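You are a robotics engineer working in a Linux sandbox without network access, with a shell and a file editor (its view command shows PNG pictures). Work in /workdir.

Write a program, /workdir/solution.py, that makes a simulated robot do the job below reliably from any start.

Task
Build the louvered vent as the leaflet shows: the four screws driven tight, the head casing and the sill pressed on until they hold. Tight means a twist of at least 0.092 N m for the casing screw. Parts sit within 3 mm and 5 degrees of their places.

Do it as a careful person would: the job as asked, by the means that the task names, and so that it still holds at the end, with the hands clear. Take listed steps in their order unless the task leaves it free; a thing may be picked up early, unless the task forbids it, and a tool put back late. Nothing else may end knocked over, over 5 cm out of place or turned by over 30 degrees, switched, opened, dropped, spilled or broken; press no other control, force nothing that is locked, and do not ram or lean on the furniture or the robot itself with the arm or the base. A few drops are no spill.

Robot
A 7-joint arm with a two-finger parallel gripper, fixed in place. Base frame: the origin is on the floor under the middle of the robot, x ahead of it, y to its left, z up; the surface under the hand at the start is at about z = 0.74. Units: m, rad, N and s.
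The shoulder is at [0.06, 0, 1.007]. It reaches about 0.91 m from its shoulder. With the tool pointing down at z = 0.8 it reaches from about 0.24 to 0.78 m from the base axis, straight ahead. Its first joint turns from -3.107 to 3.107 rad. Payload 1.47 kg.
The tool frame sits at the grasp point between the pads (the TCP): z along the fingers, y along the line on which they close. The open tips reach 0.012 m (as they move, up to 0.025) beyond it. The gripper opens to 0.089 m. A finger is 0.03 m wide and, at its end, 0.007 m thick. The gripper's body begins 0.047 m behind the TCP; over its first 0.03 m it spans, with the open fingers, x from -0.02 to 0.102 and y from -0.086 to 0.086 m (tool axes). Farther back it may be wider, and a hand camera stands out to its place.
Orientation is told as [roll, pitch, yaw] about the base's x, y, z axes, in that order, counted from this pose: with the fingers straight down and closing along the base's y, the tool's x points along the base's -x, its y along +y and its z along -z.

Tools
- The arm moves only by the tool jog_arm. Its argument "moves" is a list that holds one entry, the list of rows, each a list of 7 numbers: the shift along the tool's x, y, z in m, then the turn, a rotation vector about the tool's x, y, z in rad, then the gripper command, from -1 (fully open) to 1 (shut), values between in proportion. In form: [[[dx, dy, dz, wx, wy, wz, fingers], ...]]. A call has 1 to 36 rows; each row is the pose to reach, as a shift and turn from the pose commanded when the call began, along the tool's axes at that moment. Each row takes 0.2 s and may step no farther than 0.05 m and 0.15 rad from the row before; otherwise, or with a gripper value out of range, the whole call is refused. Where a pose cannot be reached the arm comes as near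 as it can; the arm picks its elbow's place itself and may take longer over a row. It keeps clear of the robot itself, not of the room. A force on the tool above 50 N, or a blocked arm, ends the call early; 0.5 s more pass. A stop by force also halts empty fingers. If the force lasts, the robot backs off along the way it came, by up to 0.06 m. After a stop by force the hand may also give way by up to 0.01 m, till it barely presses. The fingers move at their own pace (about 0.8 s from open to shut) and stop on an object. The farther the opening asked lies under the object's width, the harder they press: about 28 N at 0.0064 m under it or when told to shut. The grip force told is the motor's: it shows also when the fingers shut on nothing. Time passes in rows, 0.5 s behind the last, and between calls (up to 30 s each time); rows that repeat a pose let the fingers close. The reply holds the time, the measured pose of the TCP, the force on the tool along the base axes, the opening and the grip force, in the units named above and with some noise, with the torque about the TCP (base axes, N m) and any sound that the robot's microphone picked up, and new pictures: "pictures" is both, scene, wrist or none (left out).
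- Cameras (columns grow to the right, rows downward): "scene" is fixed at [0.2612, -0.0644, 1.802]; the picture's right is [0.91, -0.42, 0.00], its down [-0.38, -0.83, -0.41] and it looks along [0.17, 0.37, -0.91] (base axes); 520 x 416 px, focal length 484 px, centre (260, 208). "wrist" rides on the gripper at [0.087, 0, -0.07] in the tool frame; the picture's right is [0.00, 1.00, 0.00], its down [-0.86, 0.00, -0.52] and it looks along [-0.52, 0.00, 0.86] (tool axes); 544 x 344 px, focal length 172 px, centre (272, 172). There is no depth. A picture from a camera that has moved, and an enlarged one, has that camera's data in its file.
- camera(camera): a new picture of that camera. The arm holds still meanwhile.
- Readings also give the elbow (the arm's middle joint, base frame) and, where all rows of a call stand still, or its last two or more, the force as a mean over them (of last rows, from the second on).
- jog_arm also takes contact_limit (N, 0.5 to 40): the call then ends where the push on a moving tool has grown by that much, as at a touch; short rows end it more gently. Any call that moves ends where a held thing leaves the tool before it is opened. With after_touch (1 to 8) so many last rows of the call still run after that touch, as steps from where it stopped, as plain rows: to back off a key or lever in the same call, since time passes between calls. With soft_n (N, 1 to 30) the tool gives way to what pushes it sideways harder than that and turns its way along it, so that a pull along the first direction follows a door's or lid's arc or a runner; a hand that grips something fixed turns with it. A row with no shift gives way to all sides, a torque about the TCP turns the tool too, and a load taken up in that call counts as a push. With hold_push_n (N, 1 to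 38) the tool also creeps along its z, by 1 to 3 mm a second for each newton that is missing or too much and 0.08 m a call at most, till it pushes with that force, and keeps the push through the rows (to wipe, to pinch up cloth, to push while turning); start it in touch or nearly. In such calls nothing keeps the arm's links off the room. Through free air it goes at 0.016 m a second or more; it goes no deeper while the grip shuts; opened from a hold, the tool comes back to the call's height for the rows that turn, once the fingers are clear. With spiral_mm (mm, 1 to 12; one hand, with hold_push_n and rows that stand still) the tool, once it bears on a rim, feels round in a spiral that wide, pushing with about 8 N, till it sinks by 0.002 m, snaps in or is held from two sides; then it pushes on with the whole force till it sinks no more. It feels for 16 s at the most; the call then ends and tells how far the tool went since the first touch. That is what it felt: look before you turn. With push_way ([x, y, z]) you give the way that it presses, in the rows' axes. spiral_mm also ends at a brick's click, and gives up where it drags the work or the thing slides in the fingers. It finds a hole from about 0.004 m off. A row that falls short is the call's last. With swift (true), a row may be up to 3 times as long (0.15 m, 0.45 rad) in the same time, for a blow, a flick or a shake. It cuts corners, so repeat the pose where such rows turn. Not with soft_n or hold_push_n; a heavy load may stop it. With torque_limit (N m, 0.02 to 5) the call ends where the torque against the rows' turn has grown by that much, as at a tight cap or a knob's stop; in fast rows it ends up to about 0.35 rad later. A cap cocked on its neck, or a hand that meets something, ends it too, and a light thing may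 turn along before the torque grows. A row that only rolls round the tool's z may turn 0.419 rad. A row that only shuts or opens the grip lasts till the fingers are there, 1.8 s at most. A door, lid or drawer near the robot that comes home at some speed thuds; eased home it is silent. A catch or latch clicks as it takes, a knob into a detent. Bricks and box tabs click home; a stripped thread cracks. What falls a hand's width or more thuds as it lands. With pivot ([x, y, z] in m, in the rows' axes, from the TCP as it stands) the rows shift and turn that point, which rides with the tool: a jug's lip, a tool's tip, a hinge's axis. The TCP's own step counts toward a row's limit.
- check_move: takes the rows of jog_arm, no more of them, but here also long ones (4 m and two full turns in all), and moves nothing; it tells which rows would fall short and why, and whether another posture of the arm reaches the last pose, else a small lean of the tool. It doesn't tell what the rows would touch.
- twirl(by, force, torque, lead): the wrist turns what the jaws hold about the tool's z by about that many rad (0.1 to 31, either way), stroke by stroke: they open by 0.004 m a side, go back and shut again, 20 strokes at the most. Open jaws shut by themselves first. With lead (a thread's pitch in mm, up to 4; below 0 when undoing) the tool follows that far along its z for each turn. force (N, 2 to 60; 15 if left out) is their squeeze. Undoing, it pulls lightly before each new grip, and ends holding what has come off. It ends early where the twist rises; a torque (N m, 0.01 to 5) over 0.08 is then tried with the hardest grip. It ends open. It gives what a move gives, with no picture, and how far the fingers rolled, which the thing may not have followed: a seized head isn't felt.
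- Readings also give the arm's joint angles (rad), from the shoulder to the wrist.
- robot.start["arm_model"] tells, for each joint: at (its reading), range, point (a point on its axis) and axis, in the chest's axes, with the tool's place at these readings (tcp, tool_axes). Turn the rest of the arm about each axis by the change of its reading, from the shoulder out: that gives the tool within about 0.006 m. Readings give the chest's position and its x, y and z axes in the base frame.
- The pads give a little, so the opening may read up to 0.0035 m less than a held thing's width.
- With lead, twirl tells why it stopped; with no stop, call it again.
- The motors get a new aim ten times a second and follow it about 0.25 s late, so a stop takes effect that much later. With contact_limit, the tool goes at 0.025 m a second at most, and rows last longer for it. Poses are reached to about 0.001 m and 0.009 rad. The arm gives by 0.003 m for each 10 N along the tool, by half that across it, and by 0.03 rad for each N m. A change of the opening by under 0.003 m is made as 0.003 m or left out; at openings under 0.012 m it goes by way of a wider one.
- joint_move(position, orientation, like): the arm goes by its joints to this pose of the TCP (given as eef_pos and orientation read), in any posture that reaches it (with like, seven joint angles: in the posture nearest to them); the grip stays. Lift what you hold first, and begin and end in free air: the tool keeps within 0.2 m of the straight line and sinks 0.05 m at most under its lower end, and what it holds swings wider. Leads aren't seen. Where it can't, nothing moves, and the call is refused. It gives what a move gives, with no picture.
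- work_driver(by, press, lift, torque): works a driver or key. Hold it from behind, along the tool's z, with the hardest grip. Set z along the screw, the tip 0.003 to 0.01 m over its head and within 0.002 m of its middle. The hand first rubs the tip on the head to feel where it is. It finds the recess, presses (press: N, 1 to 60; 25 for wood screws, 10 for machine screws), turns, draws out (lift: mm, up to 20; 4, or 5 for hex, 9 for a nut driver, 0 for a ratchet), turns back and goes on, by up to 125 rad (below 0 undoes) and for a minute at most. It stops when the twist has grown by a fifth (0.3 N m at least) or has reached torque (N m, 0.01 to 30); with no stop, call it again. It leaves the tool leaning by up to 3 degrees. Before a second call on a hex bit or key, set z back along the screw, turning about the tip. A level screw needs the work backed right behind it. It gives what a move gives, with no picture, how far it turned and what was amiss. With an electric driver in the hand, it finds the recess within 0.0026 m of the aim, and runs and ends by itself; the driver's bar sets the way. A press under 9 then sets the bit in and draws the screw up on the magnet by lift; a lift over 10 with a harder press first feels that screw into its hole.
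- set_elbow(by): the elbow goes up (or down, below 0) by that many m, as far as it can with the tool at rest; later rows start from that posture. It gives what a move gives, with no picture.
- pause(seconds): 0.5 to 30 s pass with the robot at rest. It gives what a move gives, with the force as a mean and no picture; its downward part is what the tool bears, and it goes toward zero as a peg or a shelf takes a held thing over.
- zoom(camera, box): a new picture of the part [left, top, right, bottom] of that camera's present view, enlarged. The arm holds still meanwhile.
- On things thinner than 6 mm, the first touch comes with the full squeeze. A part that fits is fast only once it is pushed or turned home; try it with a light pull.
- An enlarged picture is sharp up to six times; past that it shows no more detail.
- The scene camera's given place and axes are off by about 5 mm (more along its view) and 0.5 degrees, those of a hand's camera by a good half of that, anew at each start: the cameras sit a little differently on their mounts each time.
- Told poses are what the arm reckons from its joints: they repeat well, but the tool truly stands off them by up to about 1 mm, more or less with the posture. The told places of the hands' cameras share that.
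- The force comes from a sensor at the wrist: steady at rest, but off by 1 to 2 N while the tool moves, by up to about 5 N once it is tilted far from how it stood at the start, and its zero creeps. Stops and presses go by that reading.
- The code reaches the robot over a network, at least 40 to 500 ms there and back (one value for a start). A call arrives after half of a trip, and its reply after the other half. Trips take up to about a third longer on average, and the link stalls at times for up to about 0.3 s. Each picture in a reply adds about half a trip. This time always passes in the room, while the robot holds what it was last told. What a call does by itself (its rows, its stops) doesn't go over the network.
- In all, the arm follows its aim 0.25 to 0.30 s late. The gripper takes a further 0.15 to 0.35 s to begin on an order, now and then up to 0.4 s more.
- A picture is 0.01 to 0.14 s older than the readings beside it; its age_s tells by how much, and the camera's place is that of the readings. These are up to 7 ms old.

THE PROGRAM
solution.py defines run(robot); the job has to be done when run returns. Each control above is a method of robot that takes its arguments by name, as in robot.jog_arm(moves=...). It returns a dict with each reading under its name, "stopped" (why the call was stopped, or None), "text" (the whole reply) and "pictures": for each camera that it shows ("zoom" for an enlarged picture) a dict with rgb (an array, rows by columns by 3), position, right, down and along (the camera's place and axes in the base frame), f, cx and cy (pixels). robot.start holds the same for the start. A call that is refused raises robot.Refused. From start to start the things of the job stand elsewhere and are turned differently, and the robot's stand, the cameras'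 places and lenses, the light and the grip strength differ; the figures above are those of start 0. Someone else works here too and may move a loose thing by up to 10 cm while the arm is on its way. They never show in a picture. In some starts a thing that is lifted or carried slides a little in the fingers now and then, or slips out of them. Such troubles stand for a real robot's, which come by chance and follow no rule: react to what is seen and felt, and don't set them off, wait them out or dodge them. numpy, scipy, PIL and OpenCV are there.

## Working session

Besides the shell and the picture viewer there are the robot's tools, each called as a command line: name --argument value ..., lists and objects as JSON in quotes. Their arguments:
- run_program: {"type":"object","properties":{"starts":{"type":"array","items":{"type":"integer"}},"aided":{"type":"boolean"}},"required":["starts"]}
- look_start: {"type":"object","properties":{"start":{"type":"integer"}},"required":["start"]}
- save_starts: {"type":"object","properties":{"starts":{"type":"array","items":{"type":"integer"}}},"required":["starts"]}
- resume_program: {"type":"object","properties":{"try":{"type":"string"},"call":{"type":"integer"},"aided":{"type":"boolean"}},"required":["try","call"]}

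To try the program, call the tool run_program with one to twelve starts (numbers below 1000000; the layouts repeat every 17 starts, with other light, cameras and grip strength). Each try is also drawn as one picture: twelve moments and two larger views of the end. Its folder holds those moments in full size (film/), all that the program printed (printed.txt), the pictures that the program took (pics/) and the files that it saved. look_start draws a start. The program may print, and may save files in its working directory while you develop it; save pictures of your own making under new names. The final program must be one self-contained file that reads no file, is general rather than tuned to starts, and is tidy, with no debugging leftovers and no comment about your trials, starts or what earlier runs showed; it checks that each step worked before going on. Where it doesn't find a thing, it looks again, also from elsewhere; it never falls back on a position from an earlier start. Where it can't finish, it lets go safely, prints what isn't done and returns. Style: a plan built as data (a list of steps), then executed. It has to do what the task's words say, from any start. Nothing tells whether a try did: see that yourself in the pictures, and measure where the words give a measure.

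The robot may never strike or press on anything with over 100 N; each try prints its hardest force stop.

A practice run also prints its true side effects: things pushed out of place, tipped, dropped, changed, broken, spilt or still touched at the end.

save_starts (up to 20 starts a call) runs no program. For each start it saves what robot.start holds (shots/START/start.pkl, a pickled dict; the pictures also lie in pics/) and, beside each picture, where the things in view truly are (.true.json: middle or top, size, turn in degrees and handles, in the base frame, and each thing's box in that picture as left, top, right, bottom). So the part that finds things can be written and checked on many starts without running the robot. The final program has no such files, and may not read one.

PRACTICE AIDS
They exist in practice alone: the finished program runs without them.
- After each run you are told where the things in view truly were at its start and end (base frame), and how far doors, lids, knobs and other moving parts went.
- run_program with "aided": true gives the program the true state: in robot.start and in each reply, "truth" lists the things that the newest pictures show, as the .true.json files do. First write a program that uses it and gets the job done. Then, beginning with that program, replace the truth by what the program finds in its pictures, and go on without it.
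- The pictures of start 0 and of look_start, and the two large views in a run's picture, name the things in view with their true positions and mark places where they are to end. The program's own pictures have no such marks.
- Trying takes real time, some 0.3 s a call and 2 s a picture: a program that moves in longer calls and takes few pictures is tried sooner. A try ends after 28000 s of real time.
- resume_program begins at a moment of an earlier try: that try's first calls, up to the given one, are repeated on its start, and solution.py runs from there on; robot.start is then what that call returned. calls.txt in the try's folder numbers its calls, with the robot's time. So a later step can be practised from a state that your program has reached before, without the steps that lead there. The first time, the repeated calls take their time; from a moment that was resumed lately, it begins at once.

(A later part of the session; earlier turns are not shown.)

```bash
cd /workdir/dev; sed -n 120,200p wrap.py; cat mk.py
```

```text
    return o
def unflat(o):
    if isinstance(o,list): return [unflat(v) for v in o]
    if isinstance(o,tuple):
        if o[0]=='#part': return PARTS[o[1]]
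        if o[0]=='#robot': return STATE['robot']
        if o[0]=='#dd': return defaultdict(list,{unflat(k):unflat(v) for k,v in o[1]})
        if o[0]=='#dict': return {unflat(k):unflat(v) for k,v in o[1]}
        if o[0]=='#tuple': return tuple(unflat(v) for v in o[1])
        x=object.__new__(globals()[o[1]]); x.__dict__.update({k:unflat(v) for k,v in o[2].items()}); return x
    return o
SAVED={}
_carry=carry_out
def carry_out(job,step):
    STATE['job']=job; STATE['what']=step[0]
    SAVED[step[0]]=(Proxy.n,flat_state(job))
    note('==',step[0],'t',job.arm.reply.get('t'))
    if step[0]==STOP: raise SystemExit
    return _carry(job,step)
_run=run
def run(robot):
    global PLAN,Job
    robot=STATE['robot']=Proxy(robot)
    if RESUME:
        what,n,state=pickle.loads(RESUME); Proxy.n=n
        job=unflat(state); job.faults=(Trouble,robot.Refused); job.eye.arm=job.arm; job.arm.reply={'text':'','stopped':None}; job.arm.__dict__.setdefault('sounds',[])
        PLAN=PLAN[[s[0] for s in PLAN].index(what):]
        cls=Job; job.room.put('frame',job.frame,*FRAME_BOXES)
        for k,v in EXTRA.items(): job.__dict__.setdefault(k,v)
        cls.__new__=lambda c,*a:job; cls.__init__=lambda s,*a:None
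    try: _run(robot)
    except SystemExit: print('exit')
    finally:
        open('log.txt','w').write('\n'.join(TXT)+'\n'); pickle.dump((LOG,SAVED),open('log.pkl','wb'))
EXTRA={'source':None,'astray':{},'tried':[],'driver_yaw':None}
"""mk.py [final] | [stop=STEP] [from=RUNDIR:STEP]"""
import sys,pickle,glob
src=''.join(open(f).read() for f in sorted(glob.glob('/workdir/dev/p[0-9]_*.py')))
a=dict((x.split('=',1)+[''])[:2] for x in sys.argv[1:])
if 'final' in a:
    import re; src=re.sub(r'(?m)^ *(note\(|LOG\.append\().*\n','',src)
else:
    src+=open('/workdir/dev/wrap.py').read()
    res=None
    if 'from' in a:
        d,what,*stp=a['from'].split(':'); d=glob.glob(f'/workdir/runs/{d}*')[0]
        n,state=pickle.load(open(d+'/log.pkl','rb'))[1][what]; res=pickle.dumps(((stp or [what])[0],n,state)); print('resume',d,'call',n)
    src+=f'STOP={a.get("stop")!r}\nRESUME={res!r}\n'
    if 'extra' in a: src+=open(a['extra']).read()
open('/workdir/solution.py','w').write(src); compile(src,'s','exec')
```

```bash
cd /workdir/dev; sed -i "s/^EXTRA={'source':None,/EXTRA={'tight':set(),'unloaded':None,'source':None,/" wrap.py; python3 mk.py "from=084_start98:near side casing" "stop=stand screw 1"
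```

```text
resume /workdir/runs/084_start98 call 236
```

resume_program --try "084_start98" --call 236

```text
start 98: the program ran to its end; ended at 468 s after 26 calls; force stops 0; side effects: none; picture: runs/085_start98/film.png
truly, at the start (base frame, m): louver slat middle [0.055, 0.479, 0.774], turned 45.0 degrees; louver slat middle [0.075, 0.499, 0.774], turned 45.0 degrees; louver slat middle [0.095, 0.519, 0.774], turned 45.0 degrees; louver slat middle [0.115, 0.539, 0.774], turned 45.0 degrees; louver slat middle [0.134, 0.559, 0.774], turned 45.0 degrees; louver slat middle [0.154, 0.578, 0.774], turned 45.0 degrees; louver slat middle [0.174, 0.598, 0.774], turned 45.0 degrees; louver slat middle [0.194, 0.618, 0.774], turned 45.0 degrees; louver slat middle [0.214, 0.638, 0.774], turned 45.0 degrees; side casing middle [0.254, 0.204, 0.746], turned -48.0 degrees; side casing middle [0.3, 0.302, 0.746], turned -46.0 degrees; head casing middle [0.48, 0.165, 0.755], turned -45.0 degrees; dark sill middle [0.551, 0.045, 0.753], turned -39.0 degrees; vent frame middle [0.393, 0.392, 0.769], turned -45.0 degrees
truly, at the end (base frame, m): louver slat middle [0.314, 0.473, 0.767], turned -45.0 degrees; louver slat middle [0.471, 0.314, 0.767], turned -45.0 degrees; louver slat middle [0.452, 0.334, 0.767], turned -45.0 degrees; louver slat middle [0.432, 0.353, 0.767], turned -45.0 degrees; louver slat middle [0.412, 0.373, 0.767], turned -45.0 degrees; louver slat middle [0.392, 0.393, 0.767], turned -45.0 degrees; louver slat middle [0.372, 0.413, 0.767], turned -45.0 degrees; louver slat middle [0.353, 0.433, 0.767], turned -45.0 degrees; louver slat middle [0.333, 0.453, 0.767], turned -45.0 degrees; side casing middle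 [0.445, 0.446, 0.796], turned 135.0 degrees; side casing middle [0.341, 0.341, 0.796], turned 135.0 degrees; head casing middle [0.48, 0.165, 0.755], turned -45.0 degrees; dark sill middle [0.551, 0.045, 0.753], turned -39.0 degrees; casing screw middle [0.452, 0.055, 0.743], turned -36.0 degrees; casing screw middle [0.64, 0.02, 0.743], turned 18.0 degrees; casing screw middle [0.618, 0.167, 0.743], turned -78.0 degrees
[262] exit
```

```bash
cd /workdir/runs; cut -c1-180 085_start98/log.txt; cd ../dev; python3 mk.py "from=084_start90:stand screw 4" "stop=put the driver back"
```

```text
[236] == near side casing t None
[238]    search cream [('0.73', 0, -131), ('0.62', -34, -131), ('0.61', 34, -131)]
[239]    fit side casing share 0.88 at [  -0.8 -131.     0. ] d [0.8 0.4 0. ] [ 0.   0.  -1.5]
[239]    fit side casing share 0.88 at [  -0.8 -131.     0. ] d [-0.8 -0.4  0. ] [ 0.   0.  -1.5]
[243]    fit side casing share 1.00 at [  -0.7 -130.2    0. ] d [-0.1 -0.8  0. ] [0. 0. 0.]
[245]    feel short -0.1 tcp [  59.7 -131.8   24.9] q [ 0.9  0.1 -0.1  2.6  0.   0.4  1.5]
[246]    shut side casing True 32.0 tool z [   0.    0. -100.]
[251]     jog_arm {'contact_limit': 4} stop: stopped in row 11: touch [] F [-0.4, -0.5, 0.1] M [0.01, 0.03, -0.02] gap 0.032 z 0.8217
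[251]    feel short 9.0 tcp [-60.7 -73.8  81.9] q [ 1.   0.2  0.   2.3 -0.   0.7 -1.3]
[257] == check the near side casing t 459.9
[260]    hole [-104.9  -73.4   63. ]
[262]    hole [105.3 -73.9  63. ]
[262] == stand screw 1 t 467.6
[262] PRINT exit
resume /workdir/runs/084_start90 call 406
```

resume_program --try "084_start90" --call 406

```text
start 90: the program ran to its end; ended at 984 s after 154 calls; force stops 0; side effects: vent drivers power is still touched; picture: runs/086_start90/film.png
truly, at the start (base frame, m): louver slat middle [0.161, 0.444, 0.774], turned 45.0 degrees; louver slat middle [0.181, 0.464, 0.774], turned 45.0 degrees; louver slat middle [0.201, 0.484, 0.774], turned 45.0 degrees; louver slat middle [0.221, 0.503, 0.774], turned 45.0 degrees; louver slat middle [0.241, 0.523, 0.774], turned 45.0 degrees; louver slat middle [0.26, 0.543, 0.774], turned 45.0 degrees; louver slat middle [0.28, 0.563, 0.774], turned 45.0 degrees; louver slat middle [0.3, 0.583, 0.774], turned 45.0 degrees; louver slat middle [0.32, 0.602, 0.774], turned 45.0 degrees; side casing middle [0.328, 0.215, 0.746], turned -47.0 degrees; side casing middle [0.345, 0.295, 0.746], turned -48.0 degrees; head casing middle [0.591, 0.105, 0.755], turned -45.0 degrees; dark sill middle [0.695, 0.054, 0.753], turned -45.0 degrees; casing screw middle [0.683, -0.151, 0.743], turned 60.0 degrees; casing screw middle [0.697, -0.082, 0.743], turned 103.0 degrees; casing screw middle [0.616, 0.051, 0.743], turned 103.0 degrees
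truly, at the end (base frame, m): louver slat middle [0.42, 0.437, 0.767], turned -45.0 degrees; louver slat middle [0.578, 0.278, 0.767], turned -45.0 degrees; louver slat middle [0.558, 0.298, 0.767], turned -45.0 degrees; louver slat middle [0.537, 0.317, 0.767], turned -45.0 degrees; louver slat middle [0.518, 0.337, 0.767], turned -45.0 degrees; louver slat middle [0.498, 0.357, 0.767], turned -45.0 degrees; louver slat middle [0.478, 0.377, 0.767], turned -45.0 degrees; louver slat middle [0.459, 0.397, 0.767], turned -45.0 degrees; louver slat middle [0.439, 0.417, 0.767], turned -45.0 degrees; side casing middle [0.446, 0.305, 0.796], turned 135.0 degrees; side casing middle [0.551, 0.41, 0.796], turned 135.0 degrees; head casing middle [0.591, 0.105, 0.755], turned -45.0 degrees; dark sill middle [0.695, 0.054, 0.753], turned -45.0 degrees; casing screw middle [0.625, 0.335, 0.793], turned -82.0 degrees; casing screw middle [0.52, 0.231, 0.793], turned 7.0 degrees; electric cross screwdriver middle [0.522, 0.231, 0.984], turned 48.0 degrees
[560] exit
```

```bash
cd /workdir/runs; cut -c1-170 086_start90/log.txt | grep -v "hold_push_n" | head -130
```

```text
[406] == stand screw 4 t None
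[408]    search thin steel [('0.22', 418, -39), ('0.22', 393, -189), ('0.22', 344, -194)]
[410]    search thin steel [('0.22', 420, -44), ('0.20', 329, -68), ('0.20', 363, 24)]
[412]    search thin steel [('0.43', 299, -145), ('0.22', 225, -211), ('0.22', 305, -115), ('0.21', 261, -212)]
[413]    search thin steel [('0.25', 424, -42), ('0.19', 346, 29), ('0.17', 366, 6), ('0.17', 572, -6)]
[414]    search thin steel [('0.24', 225, -14), ('0.22', 260, -12), ('0.19', 175, 77), ('0.19', 368, 28)]
[415]    search thin steel [('0.22', 172, -188), ('0.20', 96, -92), ('0.20', 57, -91), ('0.20', 156, -92)]
[416]    search thin steel [('0.23', 227, -211), ('0.22', 261, -212), ('0.21', 171, -188), ('0.20', 224, -154)]
[417]    search thin steel [('0.18', 420, -218), ('0.17', 389, -192), ('0.17', 401, -277), ('0.17', 434, -277)]
[418]    search thin steel [('0.20', 397, -187), ('0.19', 603, -162), ('0.19', 367, -173), ('0.18', 571, -129)]
[420]    search thin steel [('0.44', 299, -145), ('0.23', 224, -212), ('0.22', 260, -214)]
[421]    fit screw share 0.96 at [ 298.6 -145.3    0. ] d [-0.3  0.6  0. ] [ 0.   0.  -2.3]
[421]    fit screw share 0.47 at [ 303.  -122.6    0. ] d [0.3 0.2 0. ] [ 0.   0.  -1.4]
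[422]    PINCH 0.02 0.0 0.0
[425]    fit screw share 0.87 at [ 298.3 -146.3    0. ] d [-1.1  0.2  0. ] [0.  0.  0.3]
[427]     jog_arm {'contact_limit': 2} stop: stopped in row 7: touch [] F [0.1, 0.0, 1.1] M [-0.01, 0.06, 0.01] gap 0.02 z 0.7661
[427]    feel short 4.7 tcp [ 298.3 -146.7   26.6] q [ 0.4  0.6 -0.3  1.9  0.3  0.7 -0.7]
[429]    shut screw True 8.8 tool z [  -0.    0. -100.]
[432]     jog_arm {'contact_limit': 2.5} stop: stopped in row 6: touch [] F [0.1, 0.3, 1.0] M [-0.03, 0.05, 0.0] gap 0.0088 z 0.7667
[432]    feel short 4.3 tcp [ 298.8 -188.2   27.2] q [ 0.1  0.5 -0.1  2.   0.1  0.6 -1.7]
[436]    search thin steel [('0.47', 299, -188), ('0.25', 277, -167), ('0.21', 226, -211)]
[437]    fit screw share 1.00 at [ 299.1 -187.6    0. ] d [-0.3 -0.4  0. ] [ 0.   0.  -0.1]
[437]    fit screw share 0.52 at [ 282.1 -171.9    0. ] d [0.2 0.3 0. ] [0.  0.  0.4]
[438]    PINCH 0.02 0.0 54.99999999999999
[441]    fit screw share 0.61 at [ 298.3 -188.3    0. ] d [0.1 1.1 0. ] [ 0.   0.  -0.8]
[443]     jog_arm {'contact_limit': 2} stop: stopped in row 7: touch [] F [-0.6, -0.2, -0.2] M [0.04, -0.04, -0.07] gap 0.02 z 0.767
[443]    feel short 4.3 tcp [ 306.4 -195.8   27.5] q [-0.3  0.7 -0.1  1.8  1.   1.3 -2.5]
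[445]    shut screw True 8.8 tool z [-59.  57. -57.]
[449]    feel short -0.6 tcp [112.7 -54.7  94.7] q [ 0.6  0.8 -0.2  1.2  0.1  1.6 -0.1]
[453]    fit screw head share 1.00 at [105.4 -75.   63. ] d [-0.4  0.1  0. ] [0. 0. 0.]
[453] == drive screw 1 t 816.6
[455]    search not orange [('0.52', 282, 122)]
[456]    fit driver share 0.67 at [281.  122.9   7.3] d [0.4 0.5 0.3] [ 0.1 -0.3 -2.3]
[456]    search not blue [('0.45', 364, 122)]
[460]    fit driver share 1.00 at [280.9 119.7   7.4] d [-3.2 -0.   0.1] [-0.2  0.2  0.1]
[461]    feel short -0.8 tcp [281.3 122.  201.4] q [ 0.6  0.8 -0.5  1.2  0.8  0.9  2.3]
[462]    shut driver True 42.1 tool z [  1.  50. -87.]
[466]     jog_arm {'contact_limit': 3} stop: stopped in row 9: touch [] F [-0.3, 0.8, -1.7] M [-0.18, -0.03, 0.03] gap 0.0421 z 0.998
[466]    feel short 4.5 tcp [-59.   74.2 258.5] q [ 0.7  0.7 -0.2  1.1  0.6  1.6  1.3]
[469]    BIT 0.6616967 [ 0.8  0.2 -0. ] [  1.    0.4 195.5]
[471]     jog_arm {'contact_limit': 3} stop: stopped in row 7: touch [] F [-0.2, 0.9, -4.1] M [-0.09, 0.02, 0.03] gap 0.0421 z 1.009
[471]    feel short 7.0 tcp [-104.6   73.9  269.5] q [ 0.8  0.7 -0.2  1.1  0.6  1.5  1.3]
[471] drive [0. 0. 0.] 0.01099621315092537
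[475]    FREE 10.2 57.99999999999999
[476]    FREE 4.9 48.00000000000001
[477]    FREE 1.9 42.00000000000001
[478]    FREE 0.7999999999999998 3.0000000000000004
[479]     jog_arm {'contact_limit': np.float64(3.8)} stop: stopped in row 4: touch [] F [0.2, 0.8, -4.4] M [-0.14, 0.01, 0.08] gap 0.0421 z 0.999
[479]    FREE -1.6000000000000005 4.0
[480]    FREE 0.6999999999999997 4.0
[481]    FREE 0.5999999999999996 3.0000000000000004
[482]    FREE -0.5 -1.0000000000000002
[483]    FREE -0.30000000000000027 -2.0
[484]    FREE -0.30000000000000027 3.0000000000000004
[485]    FREE -0.5 -3.0
[486]    FREE -0.30000000000000027 1.9999999999999998
[488] == drive screw 2 t 877.0
[491]     jog_arm {'contact_limit': 3} stop: stopped in row 9: touch [] F [0.1, 0.6, -1.9] M [-0.12, -0.03, 0.01] gap 0.0421 z 0.9981
[491]    feel short 4.1 tcp [ 61.3  73.1 258.6] q [ 0.5  0.7 -0.2  1.1  0.7  1.5  1.3]
[494]    BIT 0.6229607 [ 1.4 -0.2  0. ] [  1.    0.4 195.6]
[496]     jog_arm {'contact_limit': 3} stop: stopped in row 7: touch [] F [-0.2, 0.1, -1.7] M [-0.13, 0.01, 0.0] gap 0.0421 z 1.0101
[496]    feel short 8.0 tcp [106.6  73.  270.6] q [ 0.4  0.8 -0.2  0.8  0.7  1.6  1.3]
[496] drive [0. 0. 0.] 0.012007923188506237
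[500]    FREE 10.4 67.0
[501]    FREE 4.9 57.00000000000001
[502]    FREE 2.1 60.00000000000001
[503]    FREE 0.8 7.000000000000001
[504]    FREE -0.6000000000000001 7.000000000000001
[505]    FREE -0.19999999999999973 6.0
[506]    FREE -0.3999999999999999 6.0
[507]    FREE -0.3999999999999999 6.0
[508]    FREE -0.2999999999999998 4.0
[510] == drive screw 3 t 909.3
[513]     jog_arm {'contact_limit': 3} stop: stopped in row 9: touch [] F [0.2, 0.4, -2.0] M [-0.12, -0.02, 0.03] gap 0.0421 z 0.9979
[513]    feel short 3.8 tcp [-58.8 -74.4 258.4] q [ 0.7  0.1 -0.1  1.9  0.5  1.3  1.2]
[516]    BIT 0.6558621 [0.  0.2 0. ] [  1.    0.4 195.4]
[518]     jog_arm {'contact_limit': 3} stop: stopped in row 7: touch [] F [0.5, 0.4, -2.5] M [-0.14, -0.08, 0.03] gap 0.0421 z 1.0098
[518]    feel short 7.9 tcp [-103.6  -74.   270.3] q [ 0.7  0.1 -0.1  1.9  0.6  1.3  1.2]
[518] drive [0. 0. 0.] 0.011902862648739835
[523]    FREE 9.3 40.0
[524]    FREE 5.0 38.0
[525]    FREE -1.3999999999999995 34.0
[526]    FREE -3.2 0.9999999999999996
[527]    FREE 0.8000000000000003 0.9999999999999996
[528]     jog_arm {'contact_limit': np.float64(3.8000000000000003)} stop: stopped in row 3: touch [] F [-0.2, 0.8, -1.2] M [-0.15, -0.05, 0.03] gap 0.0421 z 0.9997
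[528]    FREE 1.5000000000000002 -2.0000000000000004
[529]    FREE 0.8000000000000003 -3.0000000000000004
[530]    FREE 0.0 0.0
[531]     jog_arm {'contact_limit': np.float64(3.7)} stop: stopped in row 3: touch [] F [0.2, 0.6, -2.7] M [-0.17, -0.06, 0.04] gap 0.0421 z 0.9994
[531]    FREE 0.0 -1.0000000000000002
[532]    FREE -0.09999999999999964 -1.0000000000000002
[533]    FREE -0.2999999999999998 -1.0000000000000002
[534]    FREE -0.5 -1.0000000000000002
[535]    FREE -0.19999999999999973 -1.0000000000000002
[537] == drive screw 4 t 948.7
[540]     jog_arm {'contact_limit': 3} stop: stopped in row 9: touch [] F [-0.4, 0.8, -2.1] M [-0.14, -0.07, 0.01] gap 0.0421 z 0.998
[540]    feel short 4.1 tcp [ 61.2 -74.7 258.5] q [ 0.5  0.3 -0.2  1.7  0.5  1.5  1. ]
[543]    BIT 0.59509575 [0.2 1.2 0. ] [  1.    0.4 195.5]
[545]     jog_arm {'contact_limit': 3} stop: stopped in row 7: touch [] F [-0.2, 0.6, -2.0] M [-0.25, -0.11, 0.03] gap 0.0421 z 1.0098
[545]    feel short 7.8 tcp [106.3 -74.5 270.3] q [ 0.4  0.3 -0.2  1.5  0.5  1.6  0.9]
[545] drive [0. 0. 0.] 0.011799163806856864
[550]    FREE 9.5 40.0
[551]    FREE 3.4 40.0
[552]    FREE 1.5 38.99999999999999
[553]    FREE -0.3999999999999999 9.0
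[554]    FREE -0.10000000000000009 2.0
[555]     jog_arm {'contact_limit': 3} stop: stopped in row 2: touch [] F [1.0, 1.0, -3.7] M [-0.06, -0.29, 0.04] gap 0.0421 z 0.9988
[555]    FREE -0.8000000000000003 2.0
[556]    FREE -0.10000000000000009 2.0
[557]    FREE 0.19999999999999973 0.9999999999999999
[558]    FREE 0.0 0.0
[560] == put the driver back t 983.5
[560] PRINT exit
```

```bash
cd /workdir/dev; python3 mk.py final; cd ..; wc -l solution.py; awk 'length>120' solution.py | wc -l; grep -nE "note\(|LOG|Proxy|pickle|open\(|truth" solution.py; python3 -m pyflakes solution.py 2>&1 | head; sed -n 1,490p solution.py
```

```text
2342 solution.py
0
python3.13: No module named pyflakes
"""Builds the louvered vent: nine slats, two side casings, four screws, the sill and the head casing.

Things are found with the camera on the hand and fitted by touch. PLAN, at the end, lists the steps.
"""

from collections import defaultdict, namedtuple
from contextlib import contextmanager, suppress
from itertools import product

import cv2
import numpy as np
from scipy import ndimage
from scipy.optimize import least_squares
from scipy.spatial.transform import Rotation

X, Y, Z = np.eye(3)
MM = 0.001
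DEG = np.pi / 180
TOOL_DOWN = np.diag([-1.0, 1.0, -1.0])


class Trouble(Exception):
    """A step could not be done."""


# ---------------------------------------------------------------- geometry

def unit(v):
    v = np.asarray(v, float)
    return v / np.linalg.norm(v)


def turn(vector):
    return cv2.Rodrigues(np.asarray(vector, float))[0]


def turn_of(R):
    return Rotation.from_matrix(R).as_rotvec()


def turn_between(a, b):
    """The rotation vector of the least turn that takes one unit vector to another."""
    axis = np.cross(a, b)
    sine = np.linalg.norm(axis)
    return axis * np.arctan2(sine, a @ b) / max(sine, 1e-12)


def heading(yaw):
    return np.array([np.cos(yaw), np.sin(yaw), 0.0])


def axes_from(z, x):
    """Axes whose z is given and whose x lies as near to x as it can."""
    z = unit(z)
    x = unit(x - z * (x @ z))
    return np.column_stack([x, np.cross(z, x), z])


class Pose:
    """A place and three axes (the columns of R)."""

    def __init__(self, p=(0, 0, 0), R=np.eye(3)):
        self.p, self.R = np.array(p, float), np.array(R, float)

    @staticmethod
    def flat(x, y, z, yaw):
        return Pose((x, y, z), turn(Z * yaw))

    def __matmul__(self, other):
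        if isinstance(other, Pose):
            return Pose(self.p + self.R @ other.p, self.R @ other.R)
        return self.p + np.asarray(other, float) @ self.R.T

    def __add__(self, shift):
        return Pose(self.p + shift, self.R)

    def __sub__(self, shift):
        return Pose(self.p - shift, self.R)

    def inv(self):
        return Pose(-self.R.T @ self.p, self.R.T)

    def local(self, points):
        return (np.asarray(points, float) - self.p) @ self.R

    def toward(self, other, share):
        spin = turn_of(self.R.T @ other.R)
        return Pose(self.p + share * (other.p - self.p), self.R @ turn(share * spin))

    def gap_to(self, other):
        """The distance and the angle between two poses."""
        return np.linalg.norm(other.p - self.p), np.linalg.norm(turn_of(self.R.T @ other.R))

    x = property(lambda self: self.R[:, 0])
    y = property(lambda self: self.R[:, 1])
    z = property(lambda self: self.R[:, 2])
    yaw = property(lambda self: np.arctan2(self.R[1, 0], self.R[0, 0]))


# ---------------------------------------------------------------- the arm

class Kinematics:
    """The arm's joints, as robot.start tells them."""

    def __init__(self, start):
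        model = start["arm_model"]
        chest = Pose(start["chest position"], np.array(start["chest axes"]).T)
        self.at = np.array(model["at"])
        self.low, self.high = np.array(model["range"]).T
        self.points = chest @ np.array(model["point"])
        self.axes = np.array([chest.R @ unit(a) for a in model["axis"]])
        tool_axes = Rotation.from_matrix(np.array(model["tool_axes"]).T).as_matrix()
        self.tool = chest @ Pose(model["tcp"], tool_axes)
        self.shoulder = self.points[1]

    def outward(self, point):
        """The yaw of the way from the shoulder to a point."""
        return np.arctan2(point[1] - self.shoulder[1], point[0] - self.shoulder[0])

    def forward(self, q):
        """The tool's pose, and a point and the axis of each joint."""
        R, t = np.eye(3), np.zeros(3)
        points, axes = np.empty((7, 3)), np.empty((7, 3))
        for i in range(7):
            points[i], axes[i] = R @ self.points[i] + t, R @ self.axes[i]
            step = turn(self.axes[i] * (q[i] - self.at[i]))
            t = t + R @ (self.points[i] - step @ self.points[i])
            R = R @ step
        return Pose(t, R) @ self.tool, points, axes

    def solve(self, pose, q, rounds=40):
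        """Joint angles near q for a pose, the elbow up; None if there are none."""
        q = np.array(q, float)
        free = [0, 1, 3, 4, 5, 6]
        q[2] = 0.0
        for _ in range(rounds):
            tool, points, axes = self.forward(q)
            miss = np.r_[pose.p - tool.p, 0.3 * cv2.Rodrigues(pose.R @ tool.R.T)[0].ravel()]
            if np.linalg.norm(miss) < 1e-4:
                q[6] = (q[6] + np.pi) % (2 * np.pi) - np.pi
                return q
            J = np.r_[np.cross(axes, tool.p - points).T, 0.3 * axes.T][:, free]
            step = np.linalg.solve(J.T @ J + 2e-5 * np.eye(6), J.T @ miss)
            q[free] += step * min(1.0, 0.5 / np.abs(step).max())
            q[3] = max(q[3], 0.42)
        return None

    def posture(self, pose):
        """The joint angles of the arm's usual posture at a pose, or None."""
        wrist = pose.p - 0.25 * pose.z
        if np.linalg.norm(wrist - self.shoulder) > 0.73:
            return None
        q = np.array([self.outward(wrist), 0.5, 0.0, 1.5, 0.0, 1.1, 0.0])
        tool = self.forward(q)[0]
        q[6] = np.arctan2(pose.x @ tool.y, pose.x @ tool.x)
        return self.solve(pose, q)

    def ease(self, q):
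        """How far a posture is from the arm's limits, in rad; below 0 it is out of reach."""
        if q is None:
            return -1.0
        return min((q - self.low).min(), (self.high - q).min(), q[3] - 0.55, (self.high[3] - q[3]) / 2,
                   q[5] - 0.15, 1.9 - abs(q[4]))


class Arm:
    """Moves the tool by poses in the base frame."""

    OPEN = 0.089

    def __init__(self, robot):
        self.robot = robot
        self.model = Kinematics(robot.start)
        self.fingers, self.sounds = -1.0, []
        self._read(robot.start)
        self.aim, self.readings = self.tool, 1

    def _read(self, reply):
        self.reply = reply
        R = Rotation.from_euler("xyz", reply["orientation"]).as_matrix() @ TOOL_DOWN
        self.tool = Pose(reply["eef_pos"], R)
        self.q = np.array(reply["joint angles"])
        self.force = np.array(reply["force"])
        self.moment = np.array(reply["moment"])
        self.gap = reply["finger_gap"]
        self.sounds += [line for line in reply.get("text", "").splitlines() if line.startswith("heard")]

    def _jog(self, poses, **options):
        """One call. Rows count from the commanded pose, which is tracked in self.aim."""
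        rows = []
        for pose in poses:
            step = self.aim.inv() @ pose
            rows.append([*map(float, step.p), *map(float, turn_of(step.R)), self.fingers])
        before = self.aim
        self._read(self.robot.jog_arm(moves=[rows], **options))
        distance, angle = self.tool.gap_to(poses[-1])
        yielding = "hold_push_n" in options or "soft_n" in options
        if self.reply["stopped"] and not yielding and "contact_limit" in options:
            way = poses[-1].p - before.p
            share = (self.tool.p - before.p) @ way / max(way @ way, 1e-12)
            self.aim = before.toward(poses[-1], np.clip(share, 0, 1))
            self.readings = min(self.readings, 4)
        elif self.reply["stopped"] or yielding or distance > 0.008 or angle > 0.06:
            self.aim, self.readings = self.tool, 1
        else:
            self.aim = poses[-1]
        return self.reply["stopped"]

    def follow(self, poses, step=0.045, spin=0.14, hold=0, **options):
        """Go through the poses on straight lines. Tells why the arm was stopped, or None."""
        rows, last = [], self.aim
        for pose in poses:
            distance, angle = last.gap_to(pose)
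            count = max(1, int(np.ceil(max(distance / step, angle / spin) - 1e-6)))
            rows += [last.toward(pose, (k + 1) / count) for k in range(count)]
            last = pose
        rows += [last] * hold
        while rows:
            count, spun = 1, 0.0
            while count < min(36, len(rows)) and spun < 2.5:
                spun += rows[count - 1].gap_to(rows[count])[1]
                count += 1
            stopped = self._jog(rows[:count], **options)
            if stopped or self.aim.gap_to(rows[count - 1])[0] > 1e-4:
                return stopped or "fell short"
            rows = rows[count:]
        return None

    def move(self, pose, **options):
        return self.follow([pose], **options)

    def glide(self, poses, **options):
        """A move through free air, whose end also refines the tracked command."""
        stopped = self.follow(poses, **options)
        if stopped:
            raise Trouble(f"the arm was stopped on its way: {stopped}")
        self.readings = min(self.readings + 1, 8)
        self.aim = self.aim.toward(self.tool, 1 / self.readings)

    def unwinding(self):
        """The postures by which the arm regains its usual one; none if it has not drifted from it."""
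        usual = self.model.posture(self.aim)
        if usual is None or np.abs(self.q - usual).max() < 0.6:
            return []
        return np.linspace(self.q, usual, 12)

    def unwind(self):
        orientation = Rotation.from_matrix(self.aim.R @ TOOL_DOWN).as_euler("xyz")
        with suppress(self.robot.Refused):
            self._read(self.robot.joint_move(position=self.aim.p.tolist(), orientation=orientation.tolist(),
                                             like=self.model.posture(self.aim).tolist()))
            self.aim, self.readings = self.tool, 1

    def set_gap(self, gap):
        self.fingers = float(np.clip(1 - 2 * gap / self.OPEN, -1, 1))
        self._jog([self.aim])
        return self.gap

    def heard(self, sound):
        """Whether a sound was heard since self.sounds was last cleared."""
        return any(sound in line for line in self.sounds)

    def bear_down(self, force, rows, **options):
        self.move(self.aim, hold=rows, hold_push_n=force, push_way=(self.aim.R.T @ -Z).tolist(), **options)

    def ease_off(self, height, **options):
        """Rise from a push, in which the command lay deeper than the tool."""
        self.move(self.aim + height * Z, **options)
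        self.aim, self.readings = self.tool, 1

    def raised(self, pose, height):
        """A pose lifted to a height, and drawn in toward the shoulder as far as the reach demands."""
        inward = unit((self.model.shoulder - pose.p) * (1, 1, 0))
        for draw in np.arange(0, 0.2, 0.02):
            raised = pose + max(0, height - pose.p[2]) * Z + draw * inward
            if raised.gap_to(pose)[0] < 1e-6 or self.model.ease(self.model.posture(raised)) > 0.05:
                return raised
        return pose + max(0, height - pose.p[2]) * Z

    def routes(self, start, goal, height, level):
        """The ways from above one pose to above another: by the joints, or straight with the load kept level."""
        first, last = self.raised(start, height), self.raised(goal, height)
        q0, q1 = self.model.posture(first), self.model.posture(last)
        if q0 is None or q1 is None:
            return
        if start is self.aim:
            q0[6] += 2 * np.pi * np.round((self.q[6] - q0[6]) / (2 * np.pi))
        distance = first.gap_to(last)[0]
        if not level:
            count = max(1, int(np.abs(q1 - q0).max() / 0.1), int(distance / 0.04))
            yield [first, *(self.model.forward(q0 + (q1 - q0) * k / count)[0] for k in range(1, count)), last]
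            return
        change = last.R @ first.R.T
        tilt = turn_between(change[2], Z)
        nearest = Pose(R=change @ turn(-tilt)).yaw
        for twist in (nearest, nearest - np.copysign(2 * np.pi, nearest)):
            count = max(1, int(np.hypot(twist, np.linalg.norm(tilt)) / 0.11), int(distance / 0.025))
            way = [Pose(first.p + share * (last.p - first.p), turn(share * twist * Z) @ turn(share * tilt) @ first.R)
                   for share in np.linspace(0, 1, count + 1)]
            postures = [q0] + [self.model.posture(pose) for pose in way[1:]]
            if all(self.model.ease(q) > 0 for q in postures[1:-1]) and np.abs(np.diff(postures, axis=0)).max() < 0.5:
                yield way


def finger_reach(gap):
    """How far the fingertips reach beyond the TCP."""
    return (25 - 13 * (gap / Arm.OPEN) ** 2.5) * MM


def hand_blocks(gap):
    """The corners of the two fingers and of the palm, in the tool's axes."""
    finger = np.array([(x * MM, gap / 2 + y * MM, finger_reach(gap) - back * MM)
                       for x in (-16, 16) for y, back in ((0, 0), (8, 0), (0, 60), (22, 60))])
    palm = np.array([(x, y, z) for x in (-28, 30) for y in (-75, 75) for z in (-45, -90)]) * MM
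    return finger, finger * (1, -1, 1), palm


def hand_spheres(gap):
    """The hand as spheres in the tool's axes: rows of x, y, z and radius."""
    inner, tip, knuckle = gap / MM / 2, finger_reach(gap) / MM, 48 + 26 * gap / Arm.OPEN
    half = [(x, inner + 3.5, tip - back, 3.5) for x in (-12.5, -6, 0, 6, 12.5) for back in (3.5, 12, 22)]
    half += [(x, inner + 9, tip - back, 4) for x in (-4, 4) for back in (10, 17, 25, 34)]
    half += [(x, y, z, radius) for x in (-7, 7) for y, z, radius in (
        (inner + 8, tip - 48, 9), ((inner + 8 + knuckle) / 2, -36, 11), (knuckle, -45, 12), (knuckle, -62, 12))]
    half += [(x, y, z, 14) for x in (-14, 16) for y in (12, 38) for z in (-59, -80)]
    half += [(-42, 8, -94, 14), (-42, 8, -121, 14), (0, 13, -110, 40), (0, 13, -145, 40), (0, 0, -190, 50),
             (0, 0, -247, 65), (55, 0, -100, 18), (91, 0, -84, 23), (91, 0, -102, 23)]
    return np.r_[half, np.array(half) * (1, -1, 1, 1)] * MM


def grasp(point, yaw, lean, width, edge=0.0, roll=0.0):
    """The tool's pose that has the fingertips at a point: their middle, or a place along their edge.

    The camera points toward the yaw; a lean above 0 raises it, about the line on which the jaws close.
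    """
    R = turn(heading(yaw) * roll) @ axes_from(-Z, heading(yaw)) @ turn(Y * lean)
    return Pose(np.asarray(point) + 3 * MM * Z - R @ (edge, 0, finger_reach(width) - 3 * MM), R)


# ---------------------------------------------------------------- the parts

# Each material's tone as it differs from the table's: log(red / green), log(blue / green) and
# log(green); then how far the hue and the brightness may stray.
MATERIALS = {
    "table": ((0.0, 0.0, -0.2), 0.055, 1.0),
    "pine": ((0.24, -0.13, 0.45), 0.07, 0.35),
    "cream": ((0.17, -0.02, 0.45), 0.06, 0.4),
    "dark": ((0.39, -0.13, -0.55), 0.11, 0.9),
    "slat": ((0.52, -0.2, -0.1), 0.11, 0.7),
    "steel": ((0.14, 0.1, -0.2), 0.07, 2.0),
    "orange": ((0.85, -0.55, -0.2), 0.33, 1.0),
    "blue": ((-0.35, 0.65, -0.5), 0.3, 1.0),
}


def rectangle(x0, x1, y0, y1):
    return np.array([(x0, y0), (x1, y0), (x1, y1), (x0, y1)]) * MM


def circle(radius, x=0, y=0):
    angles = np.linspace(0, 2 * np.pi, 16, endpoint=False)
    return (np.c_[np.cos(angles), np.sin(angles)] * radius + (x, y)) * MM


def upright(outline, *heights):
    """The corners of an outline in x and y, set at some heights (mm)."""
    return np.array([(x, y, z * MM) for x, y in outline for z in heights])


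def lengthwise(section, *places):
    """The corners of a section in y and z, set at some places along x (mm)."""
    return np.array([(x * MM, y, z) for y, z in section for x in places])


def rounded_box(half, radius, bottom, top):
    """The corners of a square bar with rounded edges (mm)."""
    angles = np.linspace(0, np.pi / 2, 4)
    rings = []
    for angle in angles:
        quarter = (np.c_[np.cos(angles), np.sin(angles)] * np.cos(angle) * radius + half - radius) * MM
        inset = radius * (1 - np.sin(angle))
        rings += [upright(quarter * signs, bottom + inset, top - inset)
                  for signs in ((1, 1), (-1, 1), (-1, -1), (1, -1))]
    return np.vstack(rings)


class Part:
    """A part in its own axes: x along it, z up, the origin under its middle.

    pieces: (material, corners) of convex pieces, whose outlines are fitted to pictures.
    holes: (material, rim) of holes in it.
    faces: (material, height, outlines, margin) of top faces, by which it is searched for.
    """

    def __init__(self, name, size, pieces, faces=(), holes=()):
        self.name, self.pieces, self.faces, self.holes = name, pieces, faces, holes
        self.length, self.width, self.height = np.array(size) * MM
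        self.corners = np.vstack([corners for _, corners in pieces])
        low, high = self.corners.min(0), self.corners.max(0)
        low[2] = min(low[2], 0)
        self.middle, self.half = (low + high) / 2, (high - low) / 2
        self.flips = [Pose(self.middle, turn(np.pi * axis)) @ Pose(-self.middle) for axis in (0 * Z, Z, X, Y)]
        self.box = np.c_[low, high].ravel() / MM
        self.bulk = self.grid(0.025)

    def restings(self, pose, table):
        """The poses in which the part may rest on the table, along the line on which it lies."""
        x, y, _ = pose @ self.middle
        return [Pose.flat(x, y, table + self.half[2 - quarter % 2], pose.yaw + about)
                @ Pose(R=turn(X * quarter * np.pi / 2)) @ Pose(-self.middle)
                for quarter in range(4) for about in (0, np.pi)]

    def grid(self, spacing):
        """Points that fill the part's box."""
        ticks = [np.linspace(-half, half, 2 + int(2 * half / spacing)) for half in self.half]
        return self.middle + np.stack(np.meshgrid(*ticks), -1).reshape(-1, 3)


FRAME_HEIGHT = 50 * MM
SCREW_HOLES = np.array([(u, v, 50) for v in (74, -74) for u in (-105, 105)]) * MM
HOLE_SHADE = 0.7 * MM
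PEGS = [(u, side * v) for u, v in ((-156, 30), (-50, 74), (50, 74), (156, 45)) for side in (1, -1)]
FRAME_BOXES = [*((u - 3, u + 3, v - 3, v + 3, 50, 58) for u, v in PEGS),
               *((-165, 165, v - 9, v + 9, 0, 50) for v in (-73, 73)),
               *((u - 9, u + 9, -82, 82, 0, 50) for u in (-156, 156)),
               *((-157, 157, v - 9, v + 9, 0, 16) for v in (-90, 90)),
               *((u - 8, u + 8, -74, 74, 0, 16) for u in (-173, 173))]
GROOVE_MOUTHS = (23.65 + 28 * (np.arange(9) - 4)) * MM
GROOVE_LENGTH = 62.8 * MM
RACK_SLOTS = 28 * (np.arange(9) - 4) * MM
RACK_BOXES = [(-80, 80, -135, 135, 0, 4), (-80, -67.5, -135, 135, 0, 25), (67.5, 80, -135, 135, 0, 25),
              *((-80, 80, max(y - 10, -135), min(y + 10, 135), 0, 25) for y in range(-126, 127, 28))]
RACK_HEIGHT = 25 * MM
SLAT_FOOT = 5 * MM
PEG_HEIGHT = 8 * MM
END_PEGS = 156 * MM
KEYSTONE = np.array([(-11, -20.5), (11, -20.5), (16.5, 20.5), (-16.5, 20.5)]) * MM
SCREW_HEAD = Pose((0, 0, 4.5 * MM), turn(Y * 5.5 * DEG))
SCREW_TIP = SCREW_HEAD @ Pose((26.2 * MM, 0, 0))
SCREW_STANDS = 15 * MM
DRIVER_FOOT = 7 * MM
STAND_HEIGHT = 70 * MM
CROSS = [rectangle(-6, 6, -1.2, 1.2), rectangle(-1.2, 1.2, -6, 6)]
HAND_DRIVER_FACES = [("not blue", 197, CROSS, 4)]
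BIT_SIDE = np.array([(0, 0.5), (7.1, 3), (15, 3)]) * MM

FRAME = Part("frame", (330, 164, 50), [("pine", upright(rectangle(-165, 165, -82, 82), 50))], [
    ("pine", 50, [rectangle(-165, 165, -82, -64), rectangle(-165, 165, 64, 82),
                  rectangle(-165, -147, -82, 82), rectangle(147, 165, -82, 82)], 14)])
SLAT = Part("slat", (131, 7, 58), [
    ("slat", np.r_[lengthwise(rectangle(-3.5, 3.5, 7, 51), -65.5, 65.5),
                   lengthwise(rectangle(-3.5, 3.5, 3, 55), -63.5, 63.5),
                   lengthwise(rectangle(-1.2, 1.2, 0, 58), -62.2, 62.2)])])
SLOTTED = np.r_[SLAT.corners[SLAT.corners[:, 2] > 0.02] + SLAT_FOOT * Z, upright(rectangle(-65.5, 65.5, -3.5, 3.5), 25)]
RACK = Part("rack", (131, 231, 63), [("slat", SLOTTED + y * Y) for y in RACK_SLOTS],
            [("slat", 45, [rectangle(-68, 68, y - 6, y + 6) for y in RACK_SLOTS / MM], 16)])
CASING = Part("side casing", (287, 32, 13),
              [("cream", upright(rectangle(-143.5, 143.5, -16, 16), 0, 13))],
              [("cream", 11, [rectangle(-143.5, 143.5, -16, 16)], 8)],
              [("cream", upright(circle(2.7, x), 13)) for x in (-105, 105)])
SILL = Part("sill", (196, 23, 27),
            [("dark", np.r_[upright(rectangle(-98, 98, -11.5, 11.5), 0, 22.5),
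                            upright(rectangle(-98, 98, -7, 7), 27)])],
            [("dark", 18, [rectangle(-98, 98, -12, 12)], 12)])
HEAD = Part("head casing", (196, 41, 30),
            [("cream", np.r_[upright(rectangle(-80, 80, -19.75, 19.75), 0),
                             upright(rectangle(-98, 98, -19.75, 19.75), 16)]),
             ("cream", upright(rectangle(-98, 98, 14.75, 19.75), 16, 26)),
             ("dark", upright(KEYSTONE, 16, 30))],
            [("cream", 16, [rectangle(-98, -17, -20, 20), rectangle(17, 98, -20, 20)], 8),
             ("dark", 27, [KEYSTONE], 6)])
SCREW = Part("screw", (28.5, 9, 9),
             [("not table", SCREW_HEAD @ np.r_[lengthwise(circle(2.5), -2.9), lengthwise(circle(3.8), -1.3, 2.3)]),
              ("not table", SCREW_HEAD @ np.r_[lengthwise(circle(1.8), 2, 24.5), lengthwise(circle(1), 26.2)])],
             [(material, 3.5, [rectangle(-2.3, 2.3, -4.2, 4.2), rectangle(0, 26, -2, 2)], 4)
              for material in ("thin steel", "not table")])
STANDING_HEAD = Part("screw head", (9, 9, 15), [("not cream", upright(circle(4.4), 10.5, 13.5))])
DRIVER = Part("driver", (42, 42, 220), [("orange", rounded_box(21, 6.5, 112.7, 220))],
              [("not orange", 227, CROSS, 6), ("orange", 227, [rectangle(-18, 18, -18, 18)], 14)])
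DRIVER_BOX = (-22, 22, -22, 22, 60, 221)


# ---------------------------------------------------------------- pictures

def camera_of(picture):
    return Pose(picture["position"], np.column_stack([picture["right"], picture["down"], picture["along"]]))


def tones(rgb):
    red, green, blue = np.log(cv2.GaussianBlur(rgb.astype(np.float32), (0, 0), 0.7) + 4).transpose(2, 0, 1)
```

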